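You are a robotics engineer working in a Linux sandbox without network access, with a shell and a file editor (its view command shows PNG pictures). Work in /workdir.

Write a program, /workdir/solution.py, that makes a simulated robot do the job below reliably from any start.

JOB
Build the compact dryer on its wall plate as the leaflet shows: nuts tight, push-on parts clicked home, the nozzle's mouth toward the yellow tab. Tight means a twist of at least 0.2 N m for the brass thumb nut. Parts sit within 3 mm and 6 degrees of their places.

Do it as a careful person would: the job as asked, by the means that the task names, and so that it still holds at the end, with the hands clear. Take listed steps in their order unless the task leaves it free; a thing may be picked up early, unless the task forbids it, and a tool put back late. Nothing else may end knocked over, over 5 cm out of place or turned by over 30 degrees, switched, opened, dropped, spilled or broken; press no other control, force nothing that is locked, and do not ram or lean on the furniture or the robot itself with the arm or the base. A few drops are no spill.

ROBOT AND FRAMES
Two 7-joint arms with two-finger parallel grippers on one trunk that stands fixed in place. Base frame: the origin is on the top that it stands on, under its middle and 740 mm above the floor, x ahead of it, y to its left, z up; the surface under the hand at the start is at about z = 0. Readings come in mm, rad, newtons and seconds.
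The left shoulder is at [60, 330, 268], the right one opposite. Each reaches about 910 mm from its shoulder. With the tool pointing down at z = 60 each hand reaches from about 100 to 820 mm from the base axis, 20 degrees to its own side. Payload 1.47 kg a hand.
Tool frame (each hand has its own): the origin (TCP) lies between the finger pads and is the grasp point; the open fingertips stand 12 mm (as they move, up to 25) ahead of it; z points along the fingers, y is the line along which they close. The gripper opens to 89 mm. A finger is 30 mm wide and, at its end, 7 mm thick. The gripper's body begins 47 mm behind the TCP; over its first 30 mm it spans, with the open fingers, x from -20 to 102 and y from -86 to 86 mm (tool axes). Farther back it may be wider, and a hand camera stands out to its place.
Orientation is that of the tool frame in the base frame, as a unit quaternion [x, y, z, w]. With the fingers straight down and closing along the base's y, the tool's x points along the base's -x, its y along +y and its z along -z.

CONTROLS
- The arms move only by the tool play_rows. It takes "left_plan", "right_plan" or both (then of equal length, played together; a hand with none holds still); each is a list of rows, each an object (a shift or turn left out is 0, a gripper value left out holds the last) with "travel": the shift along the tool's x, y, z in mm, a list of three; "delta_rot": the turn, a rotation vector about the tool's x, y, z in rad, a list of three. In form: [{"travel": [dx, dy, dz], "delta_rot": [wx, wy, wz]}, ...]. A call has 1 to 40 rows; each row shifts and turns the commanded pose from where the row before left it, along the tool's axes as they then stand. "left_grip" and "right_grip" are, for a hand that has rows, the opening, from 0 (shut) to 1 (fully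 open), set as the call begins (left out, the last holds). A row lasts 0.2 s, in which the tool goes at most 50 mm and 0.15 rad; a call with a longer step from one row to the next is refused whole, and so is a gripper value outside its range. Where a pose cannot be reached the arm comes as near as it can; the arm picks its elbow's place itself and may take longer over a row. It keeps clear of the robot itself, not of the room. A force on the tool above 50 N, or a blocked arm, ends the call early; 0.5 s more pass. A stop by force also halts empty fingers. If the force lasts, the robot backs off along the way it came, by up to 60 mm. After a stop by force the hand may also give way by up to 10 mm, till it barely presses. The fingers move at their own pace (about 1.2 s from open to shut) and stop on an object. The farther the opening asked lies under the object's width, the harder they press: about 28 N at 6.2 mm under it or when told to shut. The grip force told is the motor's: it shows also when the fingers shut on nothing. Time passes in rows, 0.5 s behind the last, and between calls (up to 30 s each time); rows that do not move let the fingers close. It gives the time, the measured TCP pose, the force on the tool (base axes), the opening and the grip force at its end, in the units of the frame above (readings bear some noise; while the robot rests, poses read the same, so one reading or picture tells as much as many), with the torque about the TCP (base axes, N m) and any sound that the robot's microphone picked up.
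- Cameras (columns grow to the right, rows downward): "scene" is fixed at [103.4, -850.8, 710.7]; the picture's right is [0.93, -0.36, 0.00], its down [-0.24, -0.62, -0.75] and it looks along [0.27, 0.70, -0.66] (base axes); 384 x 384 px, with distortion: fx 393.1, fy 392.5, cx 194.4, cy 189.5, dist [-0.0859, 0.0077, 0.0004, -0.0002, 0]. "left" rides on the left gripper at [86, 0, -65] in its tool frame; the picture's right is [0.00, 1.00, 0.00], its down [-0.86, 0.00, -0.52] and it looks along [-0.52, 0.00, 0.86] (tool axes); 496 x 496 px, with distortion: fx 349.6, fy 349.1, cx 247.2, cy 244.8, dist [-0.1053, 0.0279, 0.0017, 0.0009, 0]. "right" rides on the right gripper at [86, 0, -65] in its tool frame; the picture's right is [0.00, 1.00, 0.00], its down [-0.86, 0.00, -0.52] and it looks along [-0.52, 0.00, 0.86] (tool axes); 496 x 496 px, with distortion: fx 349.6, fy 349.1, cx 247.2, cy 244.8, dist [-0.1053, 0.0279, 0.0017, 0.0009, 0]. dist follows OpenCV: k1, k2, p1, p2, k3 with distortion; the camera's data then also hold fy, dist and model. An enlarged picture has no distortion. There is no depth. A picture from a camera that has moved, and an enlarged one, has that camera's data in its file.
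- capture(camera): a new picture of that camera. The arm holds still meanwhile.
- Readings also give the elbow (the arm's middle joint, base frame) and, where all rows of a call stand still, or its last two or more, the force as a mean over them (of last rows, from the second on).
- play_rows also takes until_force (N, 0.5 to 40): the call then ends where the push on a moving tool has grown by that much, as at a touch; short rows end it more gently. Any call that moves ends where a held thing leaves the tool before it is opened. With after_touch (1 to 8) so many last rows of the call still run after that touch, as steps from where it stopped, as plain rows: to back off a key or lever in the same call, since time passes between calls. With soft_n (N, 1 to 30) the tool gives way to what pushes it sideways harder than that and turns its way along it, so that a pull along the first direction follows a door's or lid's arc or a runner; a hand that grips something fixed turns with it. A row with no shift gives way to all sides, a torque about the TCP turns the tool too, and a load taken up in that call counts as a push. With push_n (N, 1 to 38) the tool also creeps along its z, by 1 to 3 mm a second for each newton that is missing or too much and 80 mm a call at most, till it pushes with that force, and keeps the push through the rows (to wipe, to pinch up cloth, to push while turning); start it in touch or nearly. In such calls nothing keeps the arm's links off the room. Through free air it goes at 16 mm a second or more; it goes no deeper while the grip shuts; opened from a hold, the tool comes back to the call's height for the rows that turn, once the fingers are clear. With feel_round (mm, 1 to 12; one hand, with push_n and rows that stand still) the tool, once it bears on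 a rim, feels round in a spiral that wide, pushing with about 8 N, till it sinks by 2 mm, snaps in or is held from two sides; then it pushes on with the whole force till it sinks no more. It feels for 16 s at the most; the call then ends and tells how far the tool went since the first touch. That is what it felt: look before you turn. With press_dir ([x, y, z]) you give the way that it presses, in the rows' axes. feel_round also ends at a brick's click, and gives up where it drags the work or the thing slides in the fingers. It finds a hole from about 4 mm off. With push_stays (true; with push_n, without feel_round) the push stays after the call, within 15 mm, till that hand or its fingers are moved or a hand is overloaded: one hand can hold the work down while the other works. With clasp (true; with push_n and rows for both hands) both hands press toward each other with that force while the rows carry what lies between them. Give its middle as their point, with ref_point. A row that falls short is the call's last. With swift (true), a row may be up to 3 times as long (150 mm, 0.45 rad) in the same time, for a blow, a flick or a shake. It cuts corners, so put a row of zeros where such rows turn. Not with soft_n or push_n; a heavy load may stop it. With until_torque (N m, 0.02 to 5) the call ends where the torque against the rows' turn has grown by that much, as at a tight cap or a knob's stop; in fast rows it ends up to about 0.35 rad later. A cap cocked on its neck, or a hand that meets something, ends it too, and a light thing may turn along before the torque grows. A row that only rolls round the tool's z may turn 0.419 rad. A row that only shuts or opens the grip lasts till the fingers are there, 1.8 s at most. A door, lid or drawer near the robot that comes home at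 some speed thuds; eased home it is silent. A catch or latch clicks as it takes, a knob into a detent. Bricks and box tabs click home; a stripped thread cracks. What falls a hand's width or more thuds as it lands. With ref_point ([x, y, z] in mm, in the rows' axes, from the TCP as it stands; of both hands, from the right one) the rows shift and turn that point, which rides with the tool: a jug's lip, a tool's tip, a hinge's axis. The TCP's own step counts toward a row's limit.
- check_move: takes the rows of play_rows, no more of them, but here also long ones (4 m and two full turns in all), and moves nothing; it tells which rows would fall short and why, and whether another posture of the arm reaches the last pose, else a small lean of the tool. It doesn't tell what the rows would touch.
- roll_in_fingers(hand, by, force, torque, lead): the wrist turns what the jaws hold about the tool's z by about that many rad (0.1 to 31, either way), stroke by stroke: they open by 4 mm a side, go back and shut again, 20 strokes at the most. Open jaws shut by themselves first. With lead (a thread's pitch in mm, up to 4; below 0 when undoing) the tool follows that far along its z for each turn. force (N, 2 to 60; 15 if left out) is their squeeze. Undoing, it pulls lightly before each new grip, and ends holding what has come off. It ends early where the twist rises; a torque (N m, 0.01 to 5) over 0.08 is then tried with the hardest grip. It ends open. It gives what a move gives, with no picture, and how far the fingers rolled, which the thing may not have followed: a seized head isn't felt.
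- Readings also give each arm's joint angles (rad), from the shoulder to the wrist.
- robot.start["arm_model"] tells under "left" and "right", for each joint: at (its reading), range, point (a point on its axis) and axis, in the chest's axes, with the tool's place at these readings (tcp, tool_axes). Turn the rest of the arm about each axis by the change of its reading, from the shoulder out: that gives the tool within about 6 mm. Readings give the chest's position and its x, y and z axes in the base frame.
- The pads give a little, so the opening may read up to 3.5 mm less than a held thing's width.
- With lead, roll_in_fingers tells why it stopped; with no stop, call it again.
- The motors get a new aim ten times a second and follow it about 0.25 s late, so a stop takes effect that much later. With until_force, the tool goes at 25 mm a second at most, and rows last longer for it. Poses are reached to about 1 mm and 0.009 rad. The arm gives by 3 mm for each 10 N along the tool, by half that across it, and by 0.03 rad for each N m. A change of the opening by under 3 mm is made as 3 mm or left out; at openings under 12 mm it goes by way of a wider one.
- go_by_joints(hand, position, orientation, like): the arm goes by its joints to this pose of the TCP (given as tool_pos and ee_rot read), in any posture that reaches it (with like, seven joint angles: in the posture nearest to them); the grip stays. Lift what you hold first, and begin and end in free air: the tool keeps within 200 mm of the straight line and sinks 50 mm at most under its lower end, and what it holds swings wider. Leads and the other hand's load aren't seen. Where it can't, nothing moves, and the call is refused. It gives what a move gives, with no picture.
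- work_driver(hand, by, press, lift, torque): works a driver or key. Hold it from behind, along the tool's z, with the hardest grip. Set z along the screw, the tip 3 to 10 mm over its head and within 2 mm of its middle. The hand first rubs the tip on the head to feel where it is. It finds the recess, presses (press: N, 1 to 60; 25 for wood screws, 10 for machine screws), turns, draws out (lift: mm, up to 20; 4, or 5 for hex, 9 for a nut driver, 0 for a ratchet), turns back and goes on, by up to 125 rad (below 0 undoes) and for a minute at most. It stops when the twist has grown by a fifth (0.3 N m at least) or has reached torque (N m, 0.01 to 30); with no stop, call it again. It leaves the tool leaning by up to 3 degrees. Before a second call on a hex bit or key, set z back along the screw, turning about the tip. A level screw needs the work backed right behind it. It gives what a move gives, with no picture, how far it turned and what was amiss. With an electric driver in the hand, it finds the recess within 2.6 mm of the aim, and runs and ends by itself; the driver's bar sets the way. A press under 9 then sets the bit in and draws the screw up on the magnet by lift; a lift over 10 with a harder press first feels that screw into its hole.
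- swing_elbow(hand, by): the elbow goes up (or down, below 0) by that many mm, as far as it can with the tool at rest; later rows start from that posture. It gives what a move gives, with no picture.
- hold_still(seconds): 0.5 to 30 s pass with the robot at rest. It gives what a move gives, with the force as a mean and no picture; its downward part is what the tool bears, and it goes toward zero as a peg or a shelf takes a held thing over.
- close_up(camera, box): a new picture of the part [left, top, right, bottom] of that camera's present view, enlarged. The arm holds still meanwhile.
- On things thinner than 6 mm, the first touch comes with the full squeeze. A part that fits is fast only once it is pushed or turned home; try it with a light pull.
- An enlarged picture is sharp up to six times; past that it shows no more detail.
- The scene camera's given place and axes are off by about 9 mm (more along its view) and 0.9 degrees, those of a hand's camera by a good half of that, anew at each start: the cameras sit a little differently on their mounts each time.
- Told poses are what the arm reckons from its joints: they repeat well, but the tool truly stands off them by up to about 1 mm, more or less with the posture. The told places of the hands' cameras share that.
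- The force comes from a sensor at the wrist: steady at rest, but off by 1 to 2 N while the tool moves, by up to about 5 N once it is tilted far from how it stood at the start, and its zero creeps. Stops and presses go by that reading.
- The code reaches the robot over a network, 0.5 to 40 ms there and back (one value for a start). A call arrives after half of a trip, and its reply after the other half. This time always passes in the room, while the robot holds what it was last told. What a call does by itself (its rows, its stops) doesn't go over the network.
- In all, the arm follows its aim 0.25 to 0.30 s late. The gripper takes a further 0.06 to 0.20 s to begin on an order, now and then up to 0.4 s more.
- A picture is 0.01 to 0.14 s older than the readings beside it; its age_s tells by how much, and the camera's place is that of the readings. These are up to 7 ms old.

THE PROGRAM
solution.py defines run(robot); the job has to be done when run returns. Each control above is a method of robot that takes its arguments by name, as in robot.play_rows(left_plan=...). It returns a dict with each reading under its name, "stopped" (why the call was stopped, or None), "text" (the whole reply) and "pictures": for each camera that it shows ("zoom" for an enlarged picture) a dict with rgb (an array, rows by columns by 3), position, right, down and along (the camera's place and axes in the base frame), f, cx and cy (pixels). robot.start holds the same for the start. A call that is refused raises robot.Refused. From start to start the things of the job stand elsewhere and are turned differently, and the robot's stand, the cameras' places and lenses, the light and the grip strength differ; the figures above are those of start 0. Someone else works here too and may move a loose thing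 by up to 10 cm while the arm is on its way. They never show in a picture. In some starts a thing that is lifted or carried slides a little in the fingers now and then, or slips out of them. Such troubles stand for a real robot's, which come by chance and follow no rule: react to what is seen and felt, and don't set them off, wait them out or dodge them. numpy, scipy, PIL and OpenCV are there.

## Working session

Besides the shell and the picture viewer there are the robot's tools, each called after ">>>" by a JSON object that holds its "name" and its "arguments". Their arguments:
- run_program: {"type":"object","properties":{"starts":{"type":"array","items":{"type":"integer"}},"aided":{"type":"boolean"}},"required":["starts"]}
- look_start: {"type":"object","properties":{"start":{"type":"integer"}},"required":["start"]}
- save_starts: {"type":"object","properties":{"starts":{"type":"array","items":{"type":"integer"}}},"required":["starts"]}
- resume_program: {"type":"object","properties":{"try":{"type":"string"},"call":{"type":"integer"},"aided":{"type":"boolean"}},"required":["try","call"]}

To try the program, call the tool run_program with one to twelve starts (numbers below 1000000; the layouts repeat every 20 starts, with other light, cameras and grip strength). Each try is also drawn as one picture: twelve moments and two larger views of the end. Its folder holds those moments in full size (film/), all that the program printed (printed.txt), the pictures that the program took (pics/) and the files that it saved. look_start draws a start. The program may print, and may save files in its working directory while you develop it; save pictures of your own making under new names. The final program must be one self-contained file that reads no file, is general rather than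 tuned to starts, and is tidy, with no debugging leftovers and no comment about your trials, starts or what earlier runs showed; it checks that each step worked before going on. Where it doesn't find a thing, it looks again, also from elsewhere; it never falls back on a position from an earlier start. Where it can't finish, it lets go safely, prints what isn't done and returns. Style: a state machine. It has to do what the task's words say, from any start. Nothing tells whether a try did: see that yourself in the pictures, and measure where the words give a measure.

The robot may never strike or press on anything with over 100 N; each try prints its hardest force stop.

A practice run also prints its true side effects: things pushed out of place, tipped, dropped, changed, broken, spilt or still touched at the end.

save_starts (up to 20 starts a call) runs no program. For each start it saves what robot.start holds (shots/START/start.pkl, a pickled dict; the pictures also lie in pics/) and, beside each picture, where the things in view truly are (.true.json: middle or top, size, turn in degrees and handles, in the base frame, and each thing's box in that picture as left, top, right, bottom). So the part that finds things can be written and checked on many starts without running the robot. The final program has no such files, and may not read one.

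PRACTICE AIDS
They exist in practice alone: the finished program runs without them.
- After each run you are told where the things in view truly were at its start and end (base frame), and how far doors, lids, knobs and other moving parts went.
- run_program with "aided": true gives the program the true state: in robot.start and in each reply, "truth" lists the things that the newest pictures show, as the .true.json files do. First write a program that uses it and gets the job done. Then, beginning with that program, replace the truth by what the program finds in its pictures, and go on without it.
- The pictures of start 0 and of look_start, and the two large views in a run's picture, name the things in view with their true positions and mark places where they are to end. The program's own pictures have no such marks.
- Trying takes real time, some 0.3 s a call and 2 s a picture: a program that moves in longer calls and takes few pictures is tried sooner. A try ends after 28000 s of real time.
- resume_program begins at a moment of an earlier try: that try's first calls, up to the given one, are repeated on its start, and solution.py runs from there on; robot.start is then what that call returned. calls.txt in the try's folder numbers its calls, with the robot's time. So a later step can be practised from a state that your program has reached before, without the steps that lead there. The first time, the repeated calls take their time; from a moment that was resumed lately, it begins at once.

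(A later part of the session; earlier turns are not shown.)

>>> {"name": "run_program", "arguments": {"starts": [169,173,189,193,196,190,198,183,185,187,192,181]}}

```text
start 169: the program ran to its end; ended at 1354 s after 683 calls; force stops 0; side effects: none; picture: runs/050_start169/film.png
truly, at the start (base frame, mm): white capacitor middle [508.0, -122.0, 26.0], turned -151.0 degrees; fan motor middle [235.0, -287.0, 27.0], turned -97.0 degrees; black fan housing middle [570.0, -461.0, 30.0], turned -92.0 degrees; blue timer middle [378.0, -302.0, 14.0], turned 132.0 degrees; green terminal block middle [194.0, -358.0, 8.0], turned 15.0 degrees; orange fan middle [400.0, -456.0, 11.0], turned -9.0 degrees; brass thumb nut middle [430.0, -360.0, 10.0], turned -101.0 degrees; brass thumb nut middle [165.0, -147.0, 10.0], turned 98.0 degrees; yellow air filter middle [291.0, -418.0, 9.0], turned 100.0 degrees; brown heater middle [480.0, 83.0, 20.0], turned -155.0 degrees; white dryer cover middle [482.0, 283.0, 56.0], turned 40.0 degrees; teal button cap middle [308.0, 114.0, 10.0], turned 129.0 degrees; dryer wall plate middle [357.0, -110.0, 41.0], turned -90.0 degrees; dryer leaflet middle [639.0, -160.0, 133.0], turned -90.0 degrees
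truly, at the end (base frame, mm): white dryer cover middle [365.0, -110.0, 60.0], turned -90.0 degrees; air nozzle middle [312.0, -110.0, 122.0], turned -92.0 degrees; teal button cap middle [317.0, -52.0, 111.0], turned 114.0 degrees; white valve head middle [415.0, 590.0, 26.0], turned -90.0 degrees; blue valve knob middle [330.0, 595.0, 8.0], turned -90.0 degrees; white valve head middle [415.0, 540.0, 26.0], turned -90.0 degrees; blue valve knob middle [330.0, 527.0, 8.0], turned -90.0 degrees; orange flow limiter middle [255.0, 540.0, 9.0], turned -90.0 degrees; white valve head middle [415.0, 490.0, 26.0], turned -90.0 degrees
Setback with the thumb nut: the thumb nut has moved.
The dryer is built.

start 173: the program ran to its end; ended at 1576 s after 809 calls; force stops 0; side effects: none; picture: runs/050_start173/film.png
truly, at the start (base frame, mm): white capacitor middle [419.0, -230.0, 26.0], turned 106.0 degrees; black fan housing middle [433.0, -112.0, 30.0], turned -121.0 degrees; blue timer middle [380.0, -338.0, 14.0], turned 164.0 degrees; green terminal block middle [293.0, -46.0, 8.0], turned 141.0 degrees; red fuse carrier middle [126.0, 521.0, 7.0], turned 165.0 degrees; orange fan middle [469.0, 23.0, 11.0], turned 106.0 degrees; brass thumb nut middle [161.0, 36.0, 10.0], turned -66.0 degrees; brass thumb nut middle [497.0, -238.0, 10.0], turned 77.0 degrees; yellow air filter middle [307.0, -140.0, 9.0], turned -11.0 degrees; brown heater middle [266.0, 374.0, 20.0], turned -14.0 degrees; white dryer cover middle [409.0, 534.0, 56.0], turned -7.0 degrees; air nozzle middle [421.0, 370.0, 21.0], turned 151.0 degrees; teal button cap middle [179.0, 232.0, 10.0], turned 122.0 degrees; dryer leaflet middle [635.0, 112.0, 133.0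], turned -89.0 degrees; dryer wall plate middle [357.0, 190.0, 41.0], turned -90.0 degrees
truly, at the end (base frame, mm): white dryer cover middle [366.0, 190.0, 60.0], turned -90.0 degrees; air nozzle middle [313.0, 190.0, 121.0], turned -90.0 degrees; teal button cap middle [318.0, 248.0, 111.0], turned 121.0 degrees; white valve head middle [415.0, 740.0, 26.0], turned -90.0 degrees; blue valve knob middle [330.0, 759.0, 8.0], turned -90.0 degrees
Setback with the timer: the left arm did not get there: stopped in row 11 (left hand): the held thing left the tool; the commanded pose is now the measured one.
Setback with the motor: the motor has moved.
Setback with the motor: the left arm did not get there: stopped in row 6 (left hand): the held thing left the tool; the commanded pose is now the measured one.
Setback with the heater: the right arm did not get there: stopped in row 6 (right hand): the held thing left the tool; the commanded pose is now the measured one.
The dryer is built.

start 189: the program ran to its end; ended at 1380 s after 673 calls; force stops 0; side effects: none; picture: runs/050_start189/film.png
truly, at the start (base frame, mm): white capacitor middle [508.0, -122.0, 26.0], turned -151.0 degrees; fan motor middle [235.0, -287.0, 27.0], turned -97.0 degrees; black fan housing middle [570.0, -461.0, 30.0], turned -92.0 degrees; blue timer middle [378.0, -302.0, 14.0], turned 132.0 degrees; green terminal block middle [194.0, -358.0, 8.0], turned 15.0 degrees; red fuse carrier middle [303.0, 252.0, 7.0], turned -121.0 degrees; orange fan middle [400.0, -456.0, 11.0], turned -9.0 degrees; brass thumb nut middle [430.0, -360.0, 10.0], turned -101.0 degrees; brass thumb nut middle [165.0, -147.0, 10.0], turned 98.0 degrees; yellow air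 filter middle [291.0, -418.0, 9.0], turned 100.0 degrees; brown heater middle [480.0, 83.0, 20.0], turned -155.0 degrees; white dryer cover middle [482.0, 283.0, 56.0], turned 40.0 degrees; air nozzle middle [142.0, 164.0, 21.0], turned -36.0 degrees; teal button cap middle [308.0, 114.0, 10.0], turned 129.0 degrees; dryer wall plate middle [357.0, -110.0, 41.0], turned -90.0 degrees; dryer leaflet middle [639.0, -160.0, 133.0], turned -90.0 degrees
truly, at the end (base frame, mm): white dryer cover middle [365.0, -109.0, 60.0], turned -90.0 degrees; air nozzle middle [312.0, -109.0, 122.0], turned -89.0 degrees; teal button cap middle [317.0, -51.0, 111.0], turned 119.0 degrees; white valve head middle [415.0, 590.0, 26.0], turned -90.0 degrees; white valve head middle [415.0, 540.0, 26.0], turned -90.0 degrees; white valve head middle [415.0, 490.0, 26.0], turned -90.0 degrees
The dryer is built.

start 193: the program ran to its end; ended at 1415 s after 692 calls; force stops 0; side effects: none; picture: runs/050_start193/film.png
truly, at the start (base frame, mm): white capacitor middle [419.0, -230.0, 26.0], turned 106.0 degrees; black fan housing middle [433.0, -112.0, 30.0], turned -121.0 degrees; blue timer middle [380.0, -338.0, 14.0], turned 164.0 degrees; green terminal block middle [293.0, -46.0, 8.0], turned 141.0 degrees; orange fan middle [469.0, 23.0, 11.0], turned 106.0 degrees; brass thumb nut middle [161.0, 36.0, 10.0], turned -66.0 degrees; brass thumb nut middle [497.0, -238.0, 10.0], turned 77.0 degrees; yellow air filter middle [307.0, -141.0, 9.0], turned -11.0 degrees; brown heater middle [266.0, 374.0, 20.0], turned -14.0 degrees; white dryer cover middle [409.0, 534.0, 56.0], turned -7.0 degrees; air nozzle middle [421.0, 369.0, 21.0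], turned 151.0 degrees; teal button cap middle [180.0, 232.0, 10.0], turned 122.0 degrees; dryer wall plate middle [357.0, 190.0, 41.0], turned -90.0 degrees; dryer leaflet middle [635.0, 111.0, 133.0], turned -89.0 degrees
truly, at the end (base frame, mm): white dryer cover middle [365.0, 189.0, 60.0], turned -91.0 degrees; air nozzle middle [312.0, 190.0, 122.0], turned -90.0 degrees; teal button cap middle [318.0, 248.0, 111.0], turned -152.0 degrees; white valve head middle [415.0, 740.0, 26.0], turned -90.0 degrees; blue valve knob middle [330.0, 759.0, 8.0], turned -90.0 degrees; white valve head middle [415.0, 790.0, 26.0], turned -90.0 degrees; orange flow limiter middle [255.0, 740.0, 9.0], turned -90.0 degrees
Setback with the fuse carrier: it can't be seen how the fuse carrier sits in the fingers.
The dryer is built.

start 196: the program ran to its end; ended at 1546 s after 757 calls; force stops 0; side effects: none; picture: runs/050_start196/film.png
truly, at the start (base frame, mm): white capacitor middle [259.0, -246.0, 26.0], turned 97.0 degrees; fan motor middle [117.0, 51.0, 27.0], turned -114.0 degrees; black fan housing middle [468.0, -194.0, 30.0], turned -93.0 degrees; blue timer middle [444.0, -87.0, 14.0], turned -74.0 degrees; green terminal block middle [254.0, -181.0, 8.0], turned 143.0 degrees; red fuse carrier middle [242.0, 439.0, 7.0], turned -120.0 degrees; orange fan middle [348.0, -120.0, 11.0], turned 34.0 degrees; brass thumb nut middle [348.0, -316.0, 10.0], turned 121.0 degrees; brass thumb nut middle [229.0, -68.0, 10.0], turned -67.0 degrees; yellow air filter middle [427.0, -389.0, 9.0], turned -131.0 degrees; brown heater middle [307.0, 287.0, 20.0], turned 76.0 degrees; white dryer cover middle [493.0, 431.0, 56.0],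 turned -83.0 degrees; air nozzle middle [156.0, 139.0, 21.0], turned 166.0 degrees; teal button cap middle [430.0, 259.0, 10.0], turned -72.0 degrees; dryer leaflet middle [647.0, -43.0, 133.0], turned -91.0 degrees; dryer wall plate middle [357.0, 90.0, 41.0], turned -90.0 degrees
truly, at the end (base frame, mm): white dryer cover middle [365.0, 90.0, 60.0], turned -90.0 degrees; air nozzle middle [312.0, 91.0, 121.0], turned -89.0 degrees; teal button cap middle [317.0, 149.0, 111.0], turned -77.0 degrees; white valve head middle [415.0, 640.0, 26.0], turned -90.0 degrees; white valve head middle [415.0, 690.0, 26.0], turned -90.0 degrees; blue valve knob middle [330.0, 659.0, 8.0], turned -90.0 degrees; white valve head middle [415.0, 740.0, 26.0], turned -90.0 degrees; blue valve knob middle [330.0, 727.0, 8.0], turned -90.0 degrees; orange flow limiter middle [255.0, 640.0, 9.0], turned -90.0 degrees; green flow limiter middle [255.0, 690.0, 9.0], turned -90.0 degrees; orange flow limiter middle [255.0, 740.0, 9.0], turned -90.0 degrees
Setback with the capacitor: the left arm did not get there: stopped in row 8 (left hand): the held thing left the tool; the commanded pose is now the measured one.
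Setback with the capacitor: the right arm did not get there: stopped in row 4 (right hand): the held thing left the tool; the commanded pose is now the measured one.
The dryer is built.

start 190: the program ran to its end; ended at 1285 s after 653 calls; force stops 0; side effects: none; picture: runs/050_start190/film.png
truly, at the start (base frame, mm): white capacitor middle [207.0, -59.0, 26.0], turned -94.0 degrees; fan motor middle [272.0, -219.0, 27.0], turned 77.0 degrees; black fan housing middle [467.0, -335.0, 30.0], turned 171.0 degrees; blue timer middle [142.0, -36.0, 14.0], turned -175.0 degrees; green terminal block middle [198.0, 96.0, 8.0], turned 35.0 degrees; red fuse carrier middle [371.0, 255.0, 7.0], turned 109.0 degrees; orange fan middle [327.0, -344.0, 11.0], turned -118.0 degrees; brass thumb nut middle [127.0, 102.0, 10.0], turned -147.0 degrees; brass thumb nut middle [337.0, -73.0, 10.0], turned -32.0 degrees; yellow air filter middle [370.0, -164.0, 9.0], turned -131.0 degrees; brown heater middle [442.0, 337.0, 20.0], turned 177.0 degrees; white dryer cover middle [419.0, 505.0, 56.0], turned -82.0 degrees; air nozzle middle [177.0, 407.0, 21.0], turned 91.0 degrees; teal button cap middle [232.0, 313.0, 10.0], turned -25.0 degrees; dryer leaflet middle [620.0, 52.0, 133.0], turned -90.0 degrees; dryer wall plate middle [357.0, 90.0, 41.0], turned -90.0 degrees
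truly, at the end (base frame, mm): white dryer cover middle [364.0, 91.0, 60.0], turned -90.0 degrees; air nozzle middle [311.0, 90.0, 122.0], turned -92.0 degrees; teal button cap middle [316.0, 149.0, 111.0], turned -64.0 degrees; white valve head middle [415.0, 640.0, 26.0], turned -90.0 degrees; white valve head middle [415.0, 690.0, 26.0], turned -90.0 degrees; blue valve knob middle [330.0, 659.0, 8.0], turned -90.0 degrees; white valve head middle [415.0, 740.0, 26.0], turned -90.0 degrees; blue valve knob middle [330.0, 727.0, 8.0], turned -90.0 degrees
Setback with the terminal block: the terminal block has moved.
The dryer is built.

start 198: the program ran to its end; ended at 1368 s after 682 calls; force stops 0; side effects: none; picture: runs/050_start198/film.png
truly, at the start (base frame, mm): white capacitor middle [88.0, 6.0, 26.0], turned 53.0 degrees; fan motor middle [239.0, -189.0, 27.0], turned 1.0 degrees; black fan housing middle [375.0, -268.0, 30.0], turned -53.0 degrees; blue timer middle [437.0, -112.0, 21.0], turned -98.0 degrees; green terminal block middle [453.0, 27.0, 8.0], turned 47.0 degrees; orange fan middle [218.0, -326.0, 11.0], turned -137.0 degrees; brass thumb nut middle [274.0, -127.0, 10.0], turned -162.0 degrees; yellow air filter middle [551.0, -346.0, 9.0], turned 172.0 degrees; brown heater middle [534.0, 242.0, 20.0], turned 168.0 degrees; white dryer cover middle [351.0, 425.0, 56.0], turned -5.0 degrees; air nozzle middle [163.0, 472.0, 21.0], turned -19.0 degrees; teal button cap middle [350.0, 240.0, 10.0], turned -4.0 degrees; dryer wall plate middle [307.0, 40.0, 41.0], turned -90.0 degrees; dryer leaflet middle [591.0, -25.0, 133.0], turned -91.0 degrees
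truly, at the end (base frame, mm): white dryer cover middle [316.0, 40.0, 60.0], turned -90.0 degrees; air nozzle middle [263.0, 40.0, 121.0], turned -92.0 degrees; teal button cap middle [268.0, 98.0, 111.0], turned -31.0 degrees; white valve head middle [365.0, 590.0, 26.0], turned -90.0 degrees; blue valve knob middle [280.0, 609.0, 8.0], turned -90.0 degrees; orange flow limiter middle [205.0, 590.0, 9.0], turned -90.0 degrees
Setback with the terminal block: the fingers met something on their way down.
Setback with the nozzle: the nozzle is not where it was.
The dryer is built.

start 183: the program ran to its end; ended at 1322 s after 658 calls; force stops 0; side effects: none; picture: runs/050_start183/film.png
truly, at the start (base frame, mm): white capacitor middle [463.0, 4.0, 26.0], turned -5.0 degrees; fan motor middle [484.0, -474.0, 27.0], turned -146.0 degrees; black fan housing middle [398.0, -322.0, 30.0], turned -84.0 degrees; blue timer middle [108.0, -9.0, 14.0], turned -86.0 degrees; green terminal block middle [393.0, -493.0, 8.0], turned -43.0 degrees; red fuse carrier middle [311.0, 139.0, 7.0], turned 127.0 degrees; orange fan middle [212.0, -339.0, 11.0], turned -167.0 degrees; brass thumb nut middle [91.0, -187.0, 10.0], turned 179.0 degrees; brass thumb nut middle [74.0, -109.0, 10.0], turned 7.0 degrees; yellow air filter middle [268.0, -199.0, 9.0], turned 32.0 degrees; brown heater middle [280.0, 388.0, 20.0], turned -85.0 degrees; white dryer cover middle [447.0, 320.0, 56.0], turned -5.0 degrees; air nozzle middle [142.0, 99.0, 21.0], turned -79.0 degrees; teal button cap middle [401.0, 173.0, 10.0], turned 16.0 degrees; dryer leaflet middle [589.0, -60.0, 133.0], turned -90.0 degrees; dryer wall plate middle [307.0, -10.0, 41.0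], turned -90.0 degrees
truly, at the end (base frame, mm): white dryer cover middle [314.0, -9.0, 60.0], turned -91.0 degrees; air nozzle middle [261.0, -9.0, 122.0], turned -91.0 degrees; teal button cap middle [267.0, 49.0, 111.0], turned -19.0 degrees; white valve head middle [365.0, 640.0, 26.0], turned -90.0 degrees; white valve head middle [365.0, 690.0, 26.0], turned -90.0 degrees; white valve head middle [365.0, 590.0, 26.0], turned -90.0 degrees; white valve head middle [365.0, 540.0, 26.0], turned -90.0 degrees; blue valve knob middle [280.0, 627.0, 8.0], turned -90.0 degrees; blue valve knob middle [450.0, 660.0, 8.0], turned -90.0 degrees; blue valve knob middle [280.0, 559.0, 8.0], turned -90.0 degrees
The dryer is built.

start 185: the program ran to its end; ended at 1646 s after 794 calls; force stops 0; side effects: none; picture: runs/050_start185/film.png
truly, at the start (base frame, mm): white capacitor middle [360.0, -114.0, 26.0], turned -167.0 degrees; fan motor middle [75.0, -118.0, 27.0], turned -129.0 degrees; black fan housing middle [464.0, -250.0, 30.0], turned -90.0 degrees; green terminal block middle [480.0, -124.0, 8.0], turned 92.0 degrees; red fuse carrier middle [84.0, 128.0, 7.0], turned 23.0 degrees; orange fan middle [359.0, -211.0, 11.0], turned -38.0 degrees; brass thumb nut middle [165.0, -223.0, 10.0], turned 64.0 degrees; brass thumb nut middle [440.0, -353.0, 10.0], turned 36.0 degrees; yellow air filter middle [233.0, -364.0, 9.0], turned -162.0 degrees; brown heater middle [429.0, 200.0, 20.0], turned 156.0 degrees; white dryer cover middle [516.0, 421.0, 56.0], turned 143.0 degrees; air nozzle middle [275.0, 277.0, 21.0], turned 147.0 degrees; teal button cap middle [505.0, 130.0, 10.0], turned 103.0 degrees; dryer wall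 plate middle [357.0, 40.0, 41.0], turned -90.0 degrees; dryer leaflet middle [642.0, 38.0, 133.0], turned -88.0 degrees
truly, at the end (base frame, mm): white dryer cover middle [365.0, 41.0, 60.0], turned -90.0 degrees; air nozzle middle [312.0, 41.0, 121.0], turned -89.0 degrees; teal button cap middle [317.0, 99.0, 111.0], turned 3.0 degrees; blue valve knob middle [330.0, 609.0, 8.0], turned -90.0 degrees; green flow limiter middle [255.0, 640.0, 9.0], turned -90.0 degrees; orange flow limiter middle [255.0, 690.0, 9.0], turned -90.0 degrees; orange flow limiter middle [255.0, 590.0, 9.0], turned -90.0 degrees
Setback with the air filter: the air filter is not home.
The dryer is built.

start 187: the program ran to its end; ended at 1272 s after 628 calls; force stops 0; side effects: none; picture: runs/050_start187/film.png
truly, at the start (base frame, mm): white capacitor middle [202.0, 98.0, 26.0], turned 1.0 degrees; fan motor middle [254.0, -82.0, 27.0], turned 17.0 degrees; black fan housing middle [502.0, -92.0, 30.0], turned -104.0 degrees; blue timer middle [128.0, -118.0, 14.0], turned 155.0 degrees; red fuse carrier middle [207.0, 182.0, 7.0], turned -116.0 degrees; orange fan middle [339.0, -24.0, 11.0], turned 115.0 degrees; brass thumb nut middle [433.0, -213.0, 10.0], turned -17.0 degrees; brass thumb nut middle [419.0, 15.0, 10.0], turned 165.0 degrees; yellow air filter middle [320.0, -290.0, 9.0], turned -90.0 degrees; brown heater middle [436.0, 332.0, 20.0], turned -109.0 degrees; white dryer cover middle [461.0, 577.0, 56.0], turned -3.0 degrees; air nozzle middle [250.0, 487.0, 21.0], turned -104.0 degrees; teal button cap middle [340.0, 389.0, 10.0], turned -50.0 degrees; dryer wall plate middle [357.0, 190.0, 41.0], turned -90.0 degrees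; dryer leaflet middle [620.0, 218.0, 133.0], turned -89.0 degrees
truly, at the end (base frame, mm): white dryer cover middle [366.0, 190.0, 60.0], turned -90.0 degrees; air nozzle middle [313.0, 190.0, 121.0], turned -88.0 degrees; teal button cap middle [318.0, 248.0, 111.0], turned -66.0 degrees; white valve head middle [415.0, 740.0, 26.0], turned -90.0 degrees; blue valve knob middle [330.0, 759.0, 8.0], turned -90.0 degrees; white valve head middle [415.0, 790.0, 26.0], turned -90.0 degrees; orange flow limiter middle [255.0, 740.0, 9.0], turned -90.0 degrees; green flow limiter middle [255.0, 790.0, 9.0], turned -90.0 degrees
The dryer is built.

start 192: the program ran to its end; ended at 1359 s after 689 calls; force stops 0; side effects: none; picture: runs/050_start192/film.png
truly, at the start (base frame, mm): white capacitor middle [308.0, -292.0, 26.0], turned 126.0 degrees; fan motor middle [407.0, -177.0, 27.0], turned 112.0 degrees; black fan housing middle [444.0, -294.0, 30.0], turned -94.0 degrees; blue timer middle [374.0, -452.0, 14.0], turned -153.0 degrees; green terminal block middle [550.0, -321.0, 8.0], turned 20.0 degrees; red fuse carrier middle [498.0, 198.0, 7.0], turned 98.0 degrees; orange fan middle [267.0, -203.0, 11.0], turned -40.0 degrees; brass thumb nut middle [218.0, -398.0, 10.0], turned -154.0 degrees; brass thumb nut middle [618.0, -290.0, 10.0], turned -7.0 degrees; yellow air filter middle [294.0, -468.0, 9.0], turned -4.0 degrees; brown heater middle [307.0, 175.0, 20.0], turned 114.0 degrees; white dryer cover middle [514.0, 339.0, 56.0], turned -13.0 degrees; air nozzle middle [161.0, 200.0, 21.0], turned -167.0 degrees; teal button cap middle [492.0, 133.0, 10.0], turned 10.0 degrees; dryer leaflet middle [634.0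, -20.0, 133.0], turned -92.0 degrees; dryer wall plate middle [357.0, -10.0, 41.0], turned -90.0 degrees
truly, at the end (base frame, mm): white dryer cover middle [365.0, -10.0, 60.0], turned -90.0 degrees; air nozzle middle [312.0, -10.0, 121.0], turned -92.0 degrees; teal button cap middle [317.0, 48.0, 111.0], turned -60.0 degrees; white valve head middle [415.0, 590.0, 26.0], turned -90.0 degrees; blue valve knob middle [330.0, 627.0, 8.0], turned -90.0 degrees; blue valve knob middle [330.0, 695.0, 8.0], turned -90.0 degrees; white valve head middle [415.0, 540.0, 26.0], turned -90.0 degrees; blue valve knob middle [330.0, 559.0, 8.0], turned -90.0 degrees; green flow limiter middle [255.0, 590.0, 9.0], turned -90.0 degrees; orange flow limiter middle [255.0, 540.0, 9.0], turned -90.0 degrees
The dryer is built.

start 181: the program ran to its end; ended at 1872 s after 904 calls; force stops 0; side effects: none; picture: runs/050_start181/film.png
truly, at the start (base frame, mm): white capacitor middle [257.0, -358.0, 26.0], turned -9.0 degrees; fan motor middle [436.0, -440.0, 27.0], turned -138.0 degrees; black fan housing middle [491.0, -670.0, 30.0], turned 95.0 degrees; blue timer middle [509.0, -533.0, 14.0], turned 47.0 degrees; green terminal block middle [320.0, -446.0, 8.0], turned -50.0 degrees; red fuse carrier middle [356.0, 15.0, 7.0], turned 145.0 degrees; orange fan middle [377.0, -553.0, 11.0], turned -173.0 degrees; brass thumb nut middle [472.0, -350.0, 10.0], turned -34.0 degrees; brass thumb nut middle [494.0, -230.0, 10.0], turned -161.0 degrees; yellow air filter middle [80.0, -508.0, 9.0], turned -159.0 degrees; white dryer cover middle [581.0, 127.0, 56.0], turned -166.0 degrees; air nozzle middle [144.0, 47.0, 21.0], turned -74.0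 degrees; teal button cap middle [349.0, -49.0, 10.0], turned -164.0 degrees; dryer wall plate middle [357.0, -210.0, 41.0], turned -90.0 degrees; dryer leaflet middle [639.0, -260.0, 133.0], turned -90.0 degrees
truly, at the end (base frame, mm): white dryer cover middle [365.0, -210.0, 60.0], turned -90.0 degrees; air nozzle middle [312.0, -210.0, 122.0], turned -90.0 degrees; teal button cap middle [317.0, -152.0, 111.0], turned -175.0 degrees; manifold board middle [327.0, 760.0, 18.0], turned -90.0 degrees; brass manifold pipe middle [473.0, 760.0, 27.0], turned -90.0 degrees; white valve head middle [415.0, 490.0, 26.0], turned -90.0 degrees
Setback with the timer: it can't be seen how the timer sits in the fingers.
Setback with the nozzle: the right arm did not get there: stopped in row 7 (right hand): the held thing left the tool; the commanded pose is now the measured one.
Setback with the nozzle: the right arm fell short.
Setback with the nozzle: the nozzle is not where it was.
Setback with the nozzle: the left arm did not get there: stopped in row 6 (left hand): the held thing left the tool; the commanded pose is now the measured one.
Setback with the nozzle: the nozzle is not where it was.
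Setback with the nozzle: the right arm did not get there: stopped in row 13 (right hand): the held thing left the tool; the commanded pose is now the measured one.
The dryer is built.
```

```bash
cd /workdir; ls runs/050_start185 runs/050_start185/film; for s in 169 173 189 193 196 190 198 183 185 187 192 181; do echo -n "$s snaps: "; grep -ci "snap" runs/050_start$s/calls.txt; done; head -5 runs/050_start185/calls.txt | cut -c1-250; grep roll_in runs/050_start185/calls.txt | cut -c1-300; cat dev/mont.py
```

```text
runs/050_start185:
calls.txt
film
film.png
pics
printed.txt
solution.py

runs/050_start185/film:
00_0s.png
01_40s.png
02_92s.png
03_145s.png
04_205s.png
05_322s.png
06_466s.png
07_796s.png
08_972s.png
09_1172s.png
10_1447s.png
11_1646s.png
169 snaps: 0
173 snaps: 0
189 snaps: 0
193 snaps: 0
196 snaps: 0
190 snaps: 0
198 snaps: 0
183 snaps: 0
185 snaps: 0
187 snaps: 0
192 snaps: 0
181 snaps: 0
1 1.5 s play_rows
2 3.1 s play_rows
3 6.7 s go_by_joints
4 10.2 s go_by_joints
5 10.4 s check_move
428 734.1 s roll_in_fingers
429 795.8 s roll_in_fingers
430 820.2 s roll_in_fingers
482 972.0 s roll_in_fingers
483 1033.5 s roll_in_fingers
484 1068.3 s roll_in_fingers
import sys, cv2, numpy as np, os
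# mont.py out cols size files...
out,cols,size=sys.argv[1],int(sys.argv[2]),int(sys.argv[3]); ims=[]
for f in sys.argv[4:]:
    i=cv2.imread(f)
    if i is None: continue
    s=size/max(i.shape[:2]); i=cv2.resize(i,None,fx=s,fy=s,interpolation=cv2.INTER_AREA if s<1 else cv2.INTER_CUBIC)
    if os.environ.get('G'): i=(255*(i/255.)**float(os.environ['G'])).astype('uint8')
    c=np.zeros((size,size,3),'uint8'); c[:i.shape[0],:i.shape[1]]=i[:size,:size]
    cv2.putText(c,os.path.basename(f)[:-4],(3,14),0,0.5,(0,0,0),3);cv2.putText(c,os.path.basename(f)[:-4],(3,14),0,0.5,(255,255,255),1); ims.append(c)
while len(ims)%cols: ims.append(ims[0]*0)
cv2.imwrite(out,np.vstack([np.hstack(ims[i:i+cols]) for i in range(0,len(ims),cols)]))
```

View /workdir/runs/050_start181/film.png

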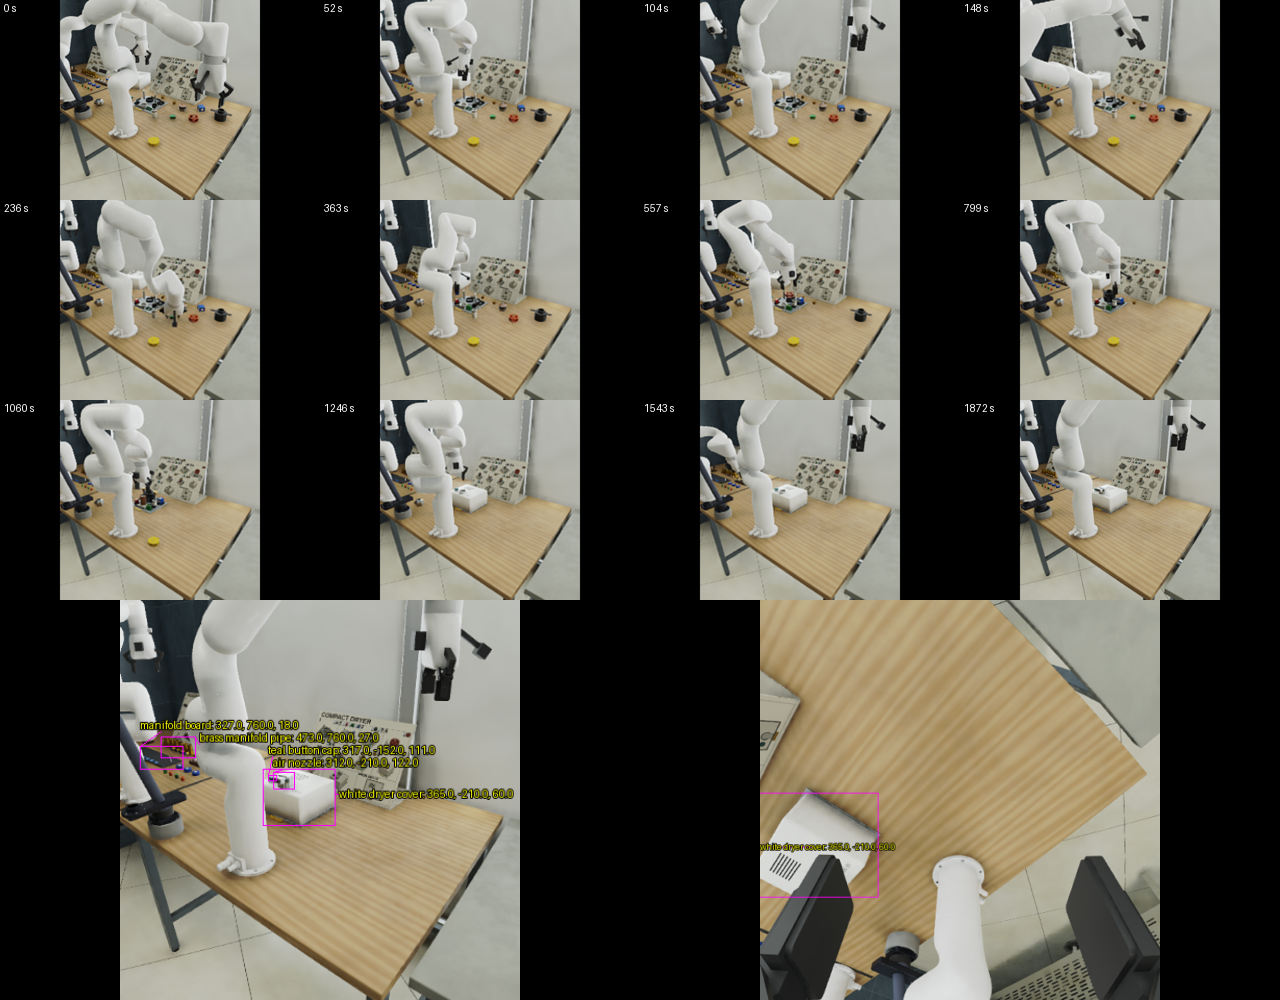

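```bash
cd /workdir; cat > dev/inside.py <<'EOF'
import glob, cv2, numpy as np, os, sys
ims=[];ends=[]
for s in sys.argv[1:]:
    fs=sorted((f for f in glob.glob(f'/workdir/runs/050_start{s}/pics/*.png') if f.endswith(('left.png','right.png'))), key=lambda f:int(os.path.basename(f).split('_')[0]))
    best=None
    for f in fs[::-1]:
        im=cv2.imread(f); h=cv2.cvtColor(im,cv2.COLOR_BGR2HSV).astype(int)
        y=((h[...,0]>21)&(h[...,0]<36)&(h[...,1]>170)&(h[...,2]>90)).sum(); b=((h[...,0]>100)&(h[...,0]<125)&(h[...,1]>130)&(h[...,2]>50)).sum()
        if y>2500 and b>150: best=f;break
    for L,f in ((ims,best),(ends,fs[-1])):
        im=cv2.resize(cv2.imread(f),(400,400),interpolation=cv2.INTER_AREA); cv2.putText(im,f'{s} {os.path.basename(f)[:-4]}',(4,18),0,0.6,(255,0,255),2); L.append(im)
for L,n in ((ims,'a'),(ends,'b')):
    cv2.imwrite(f'/workdir/pics/{n}.png',np.vstack([np.hstack(L[i:i+4]) for i in range(0,len(L),4)]))
EOF
python3 dev/inside.py 169 173 189 193 196 190 198 183 185 187 192 181
```

```text
(no output)
```

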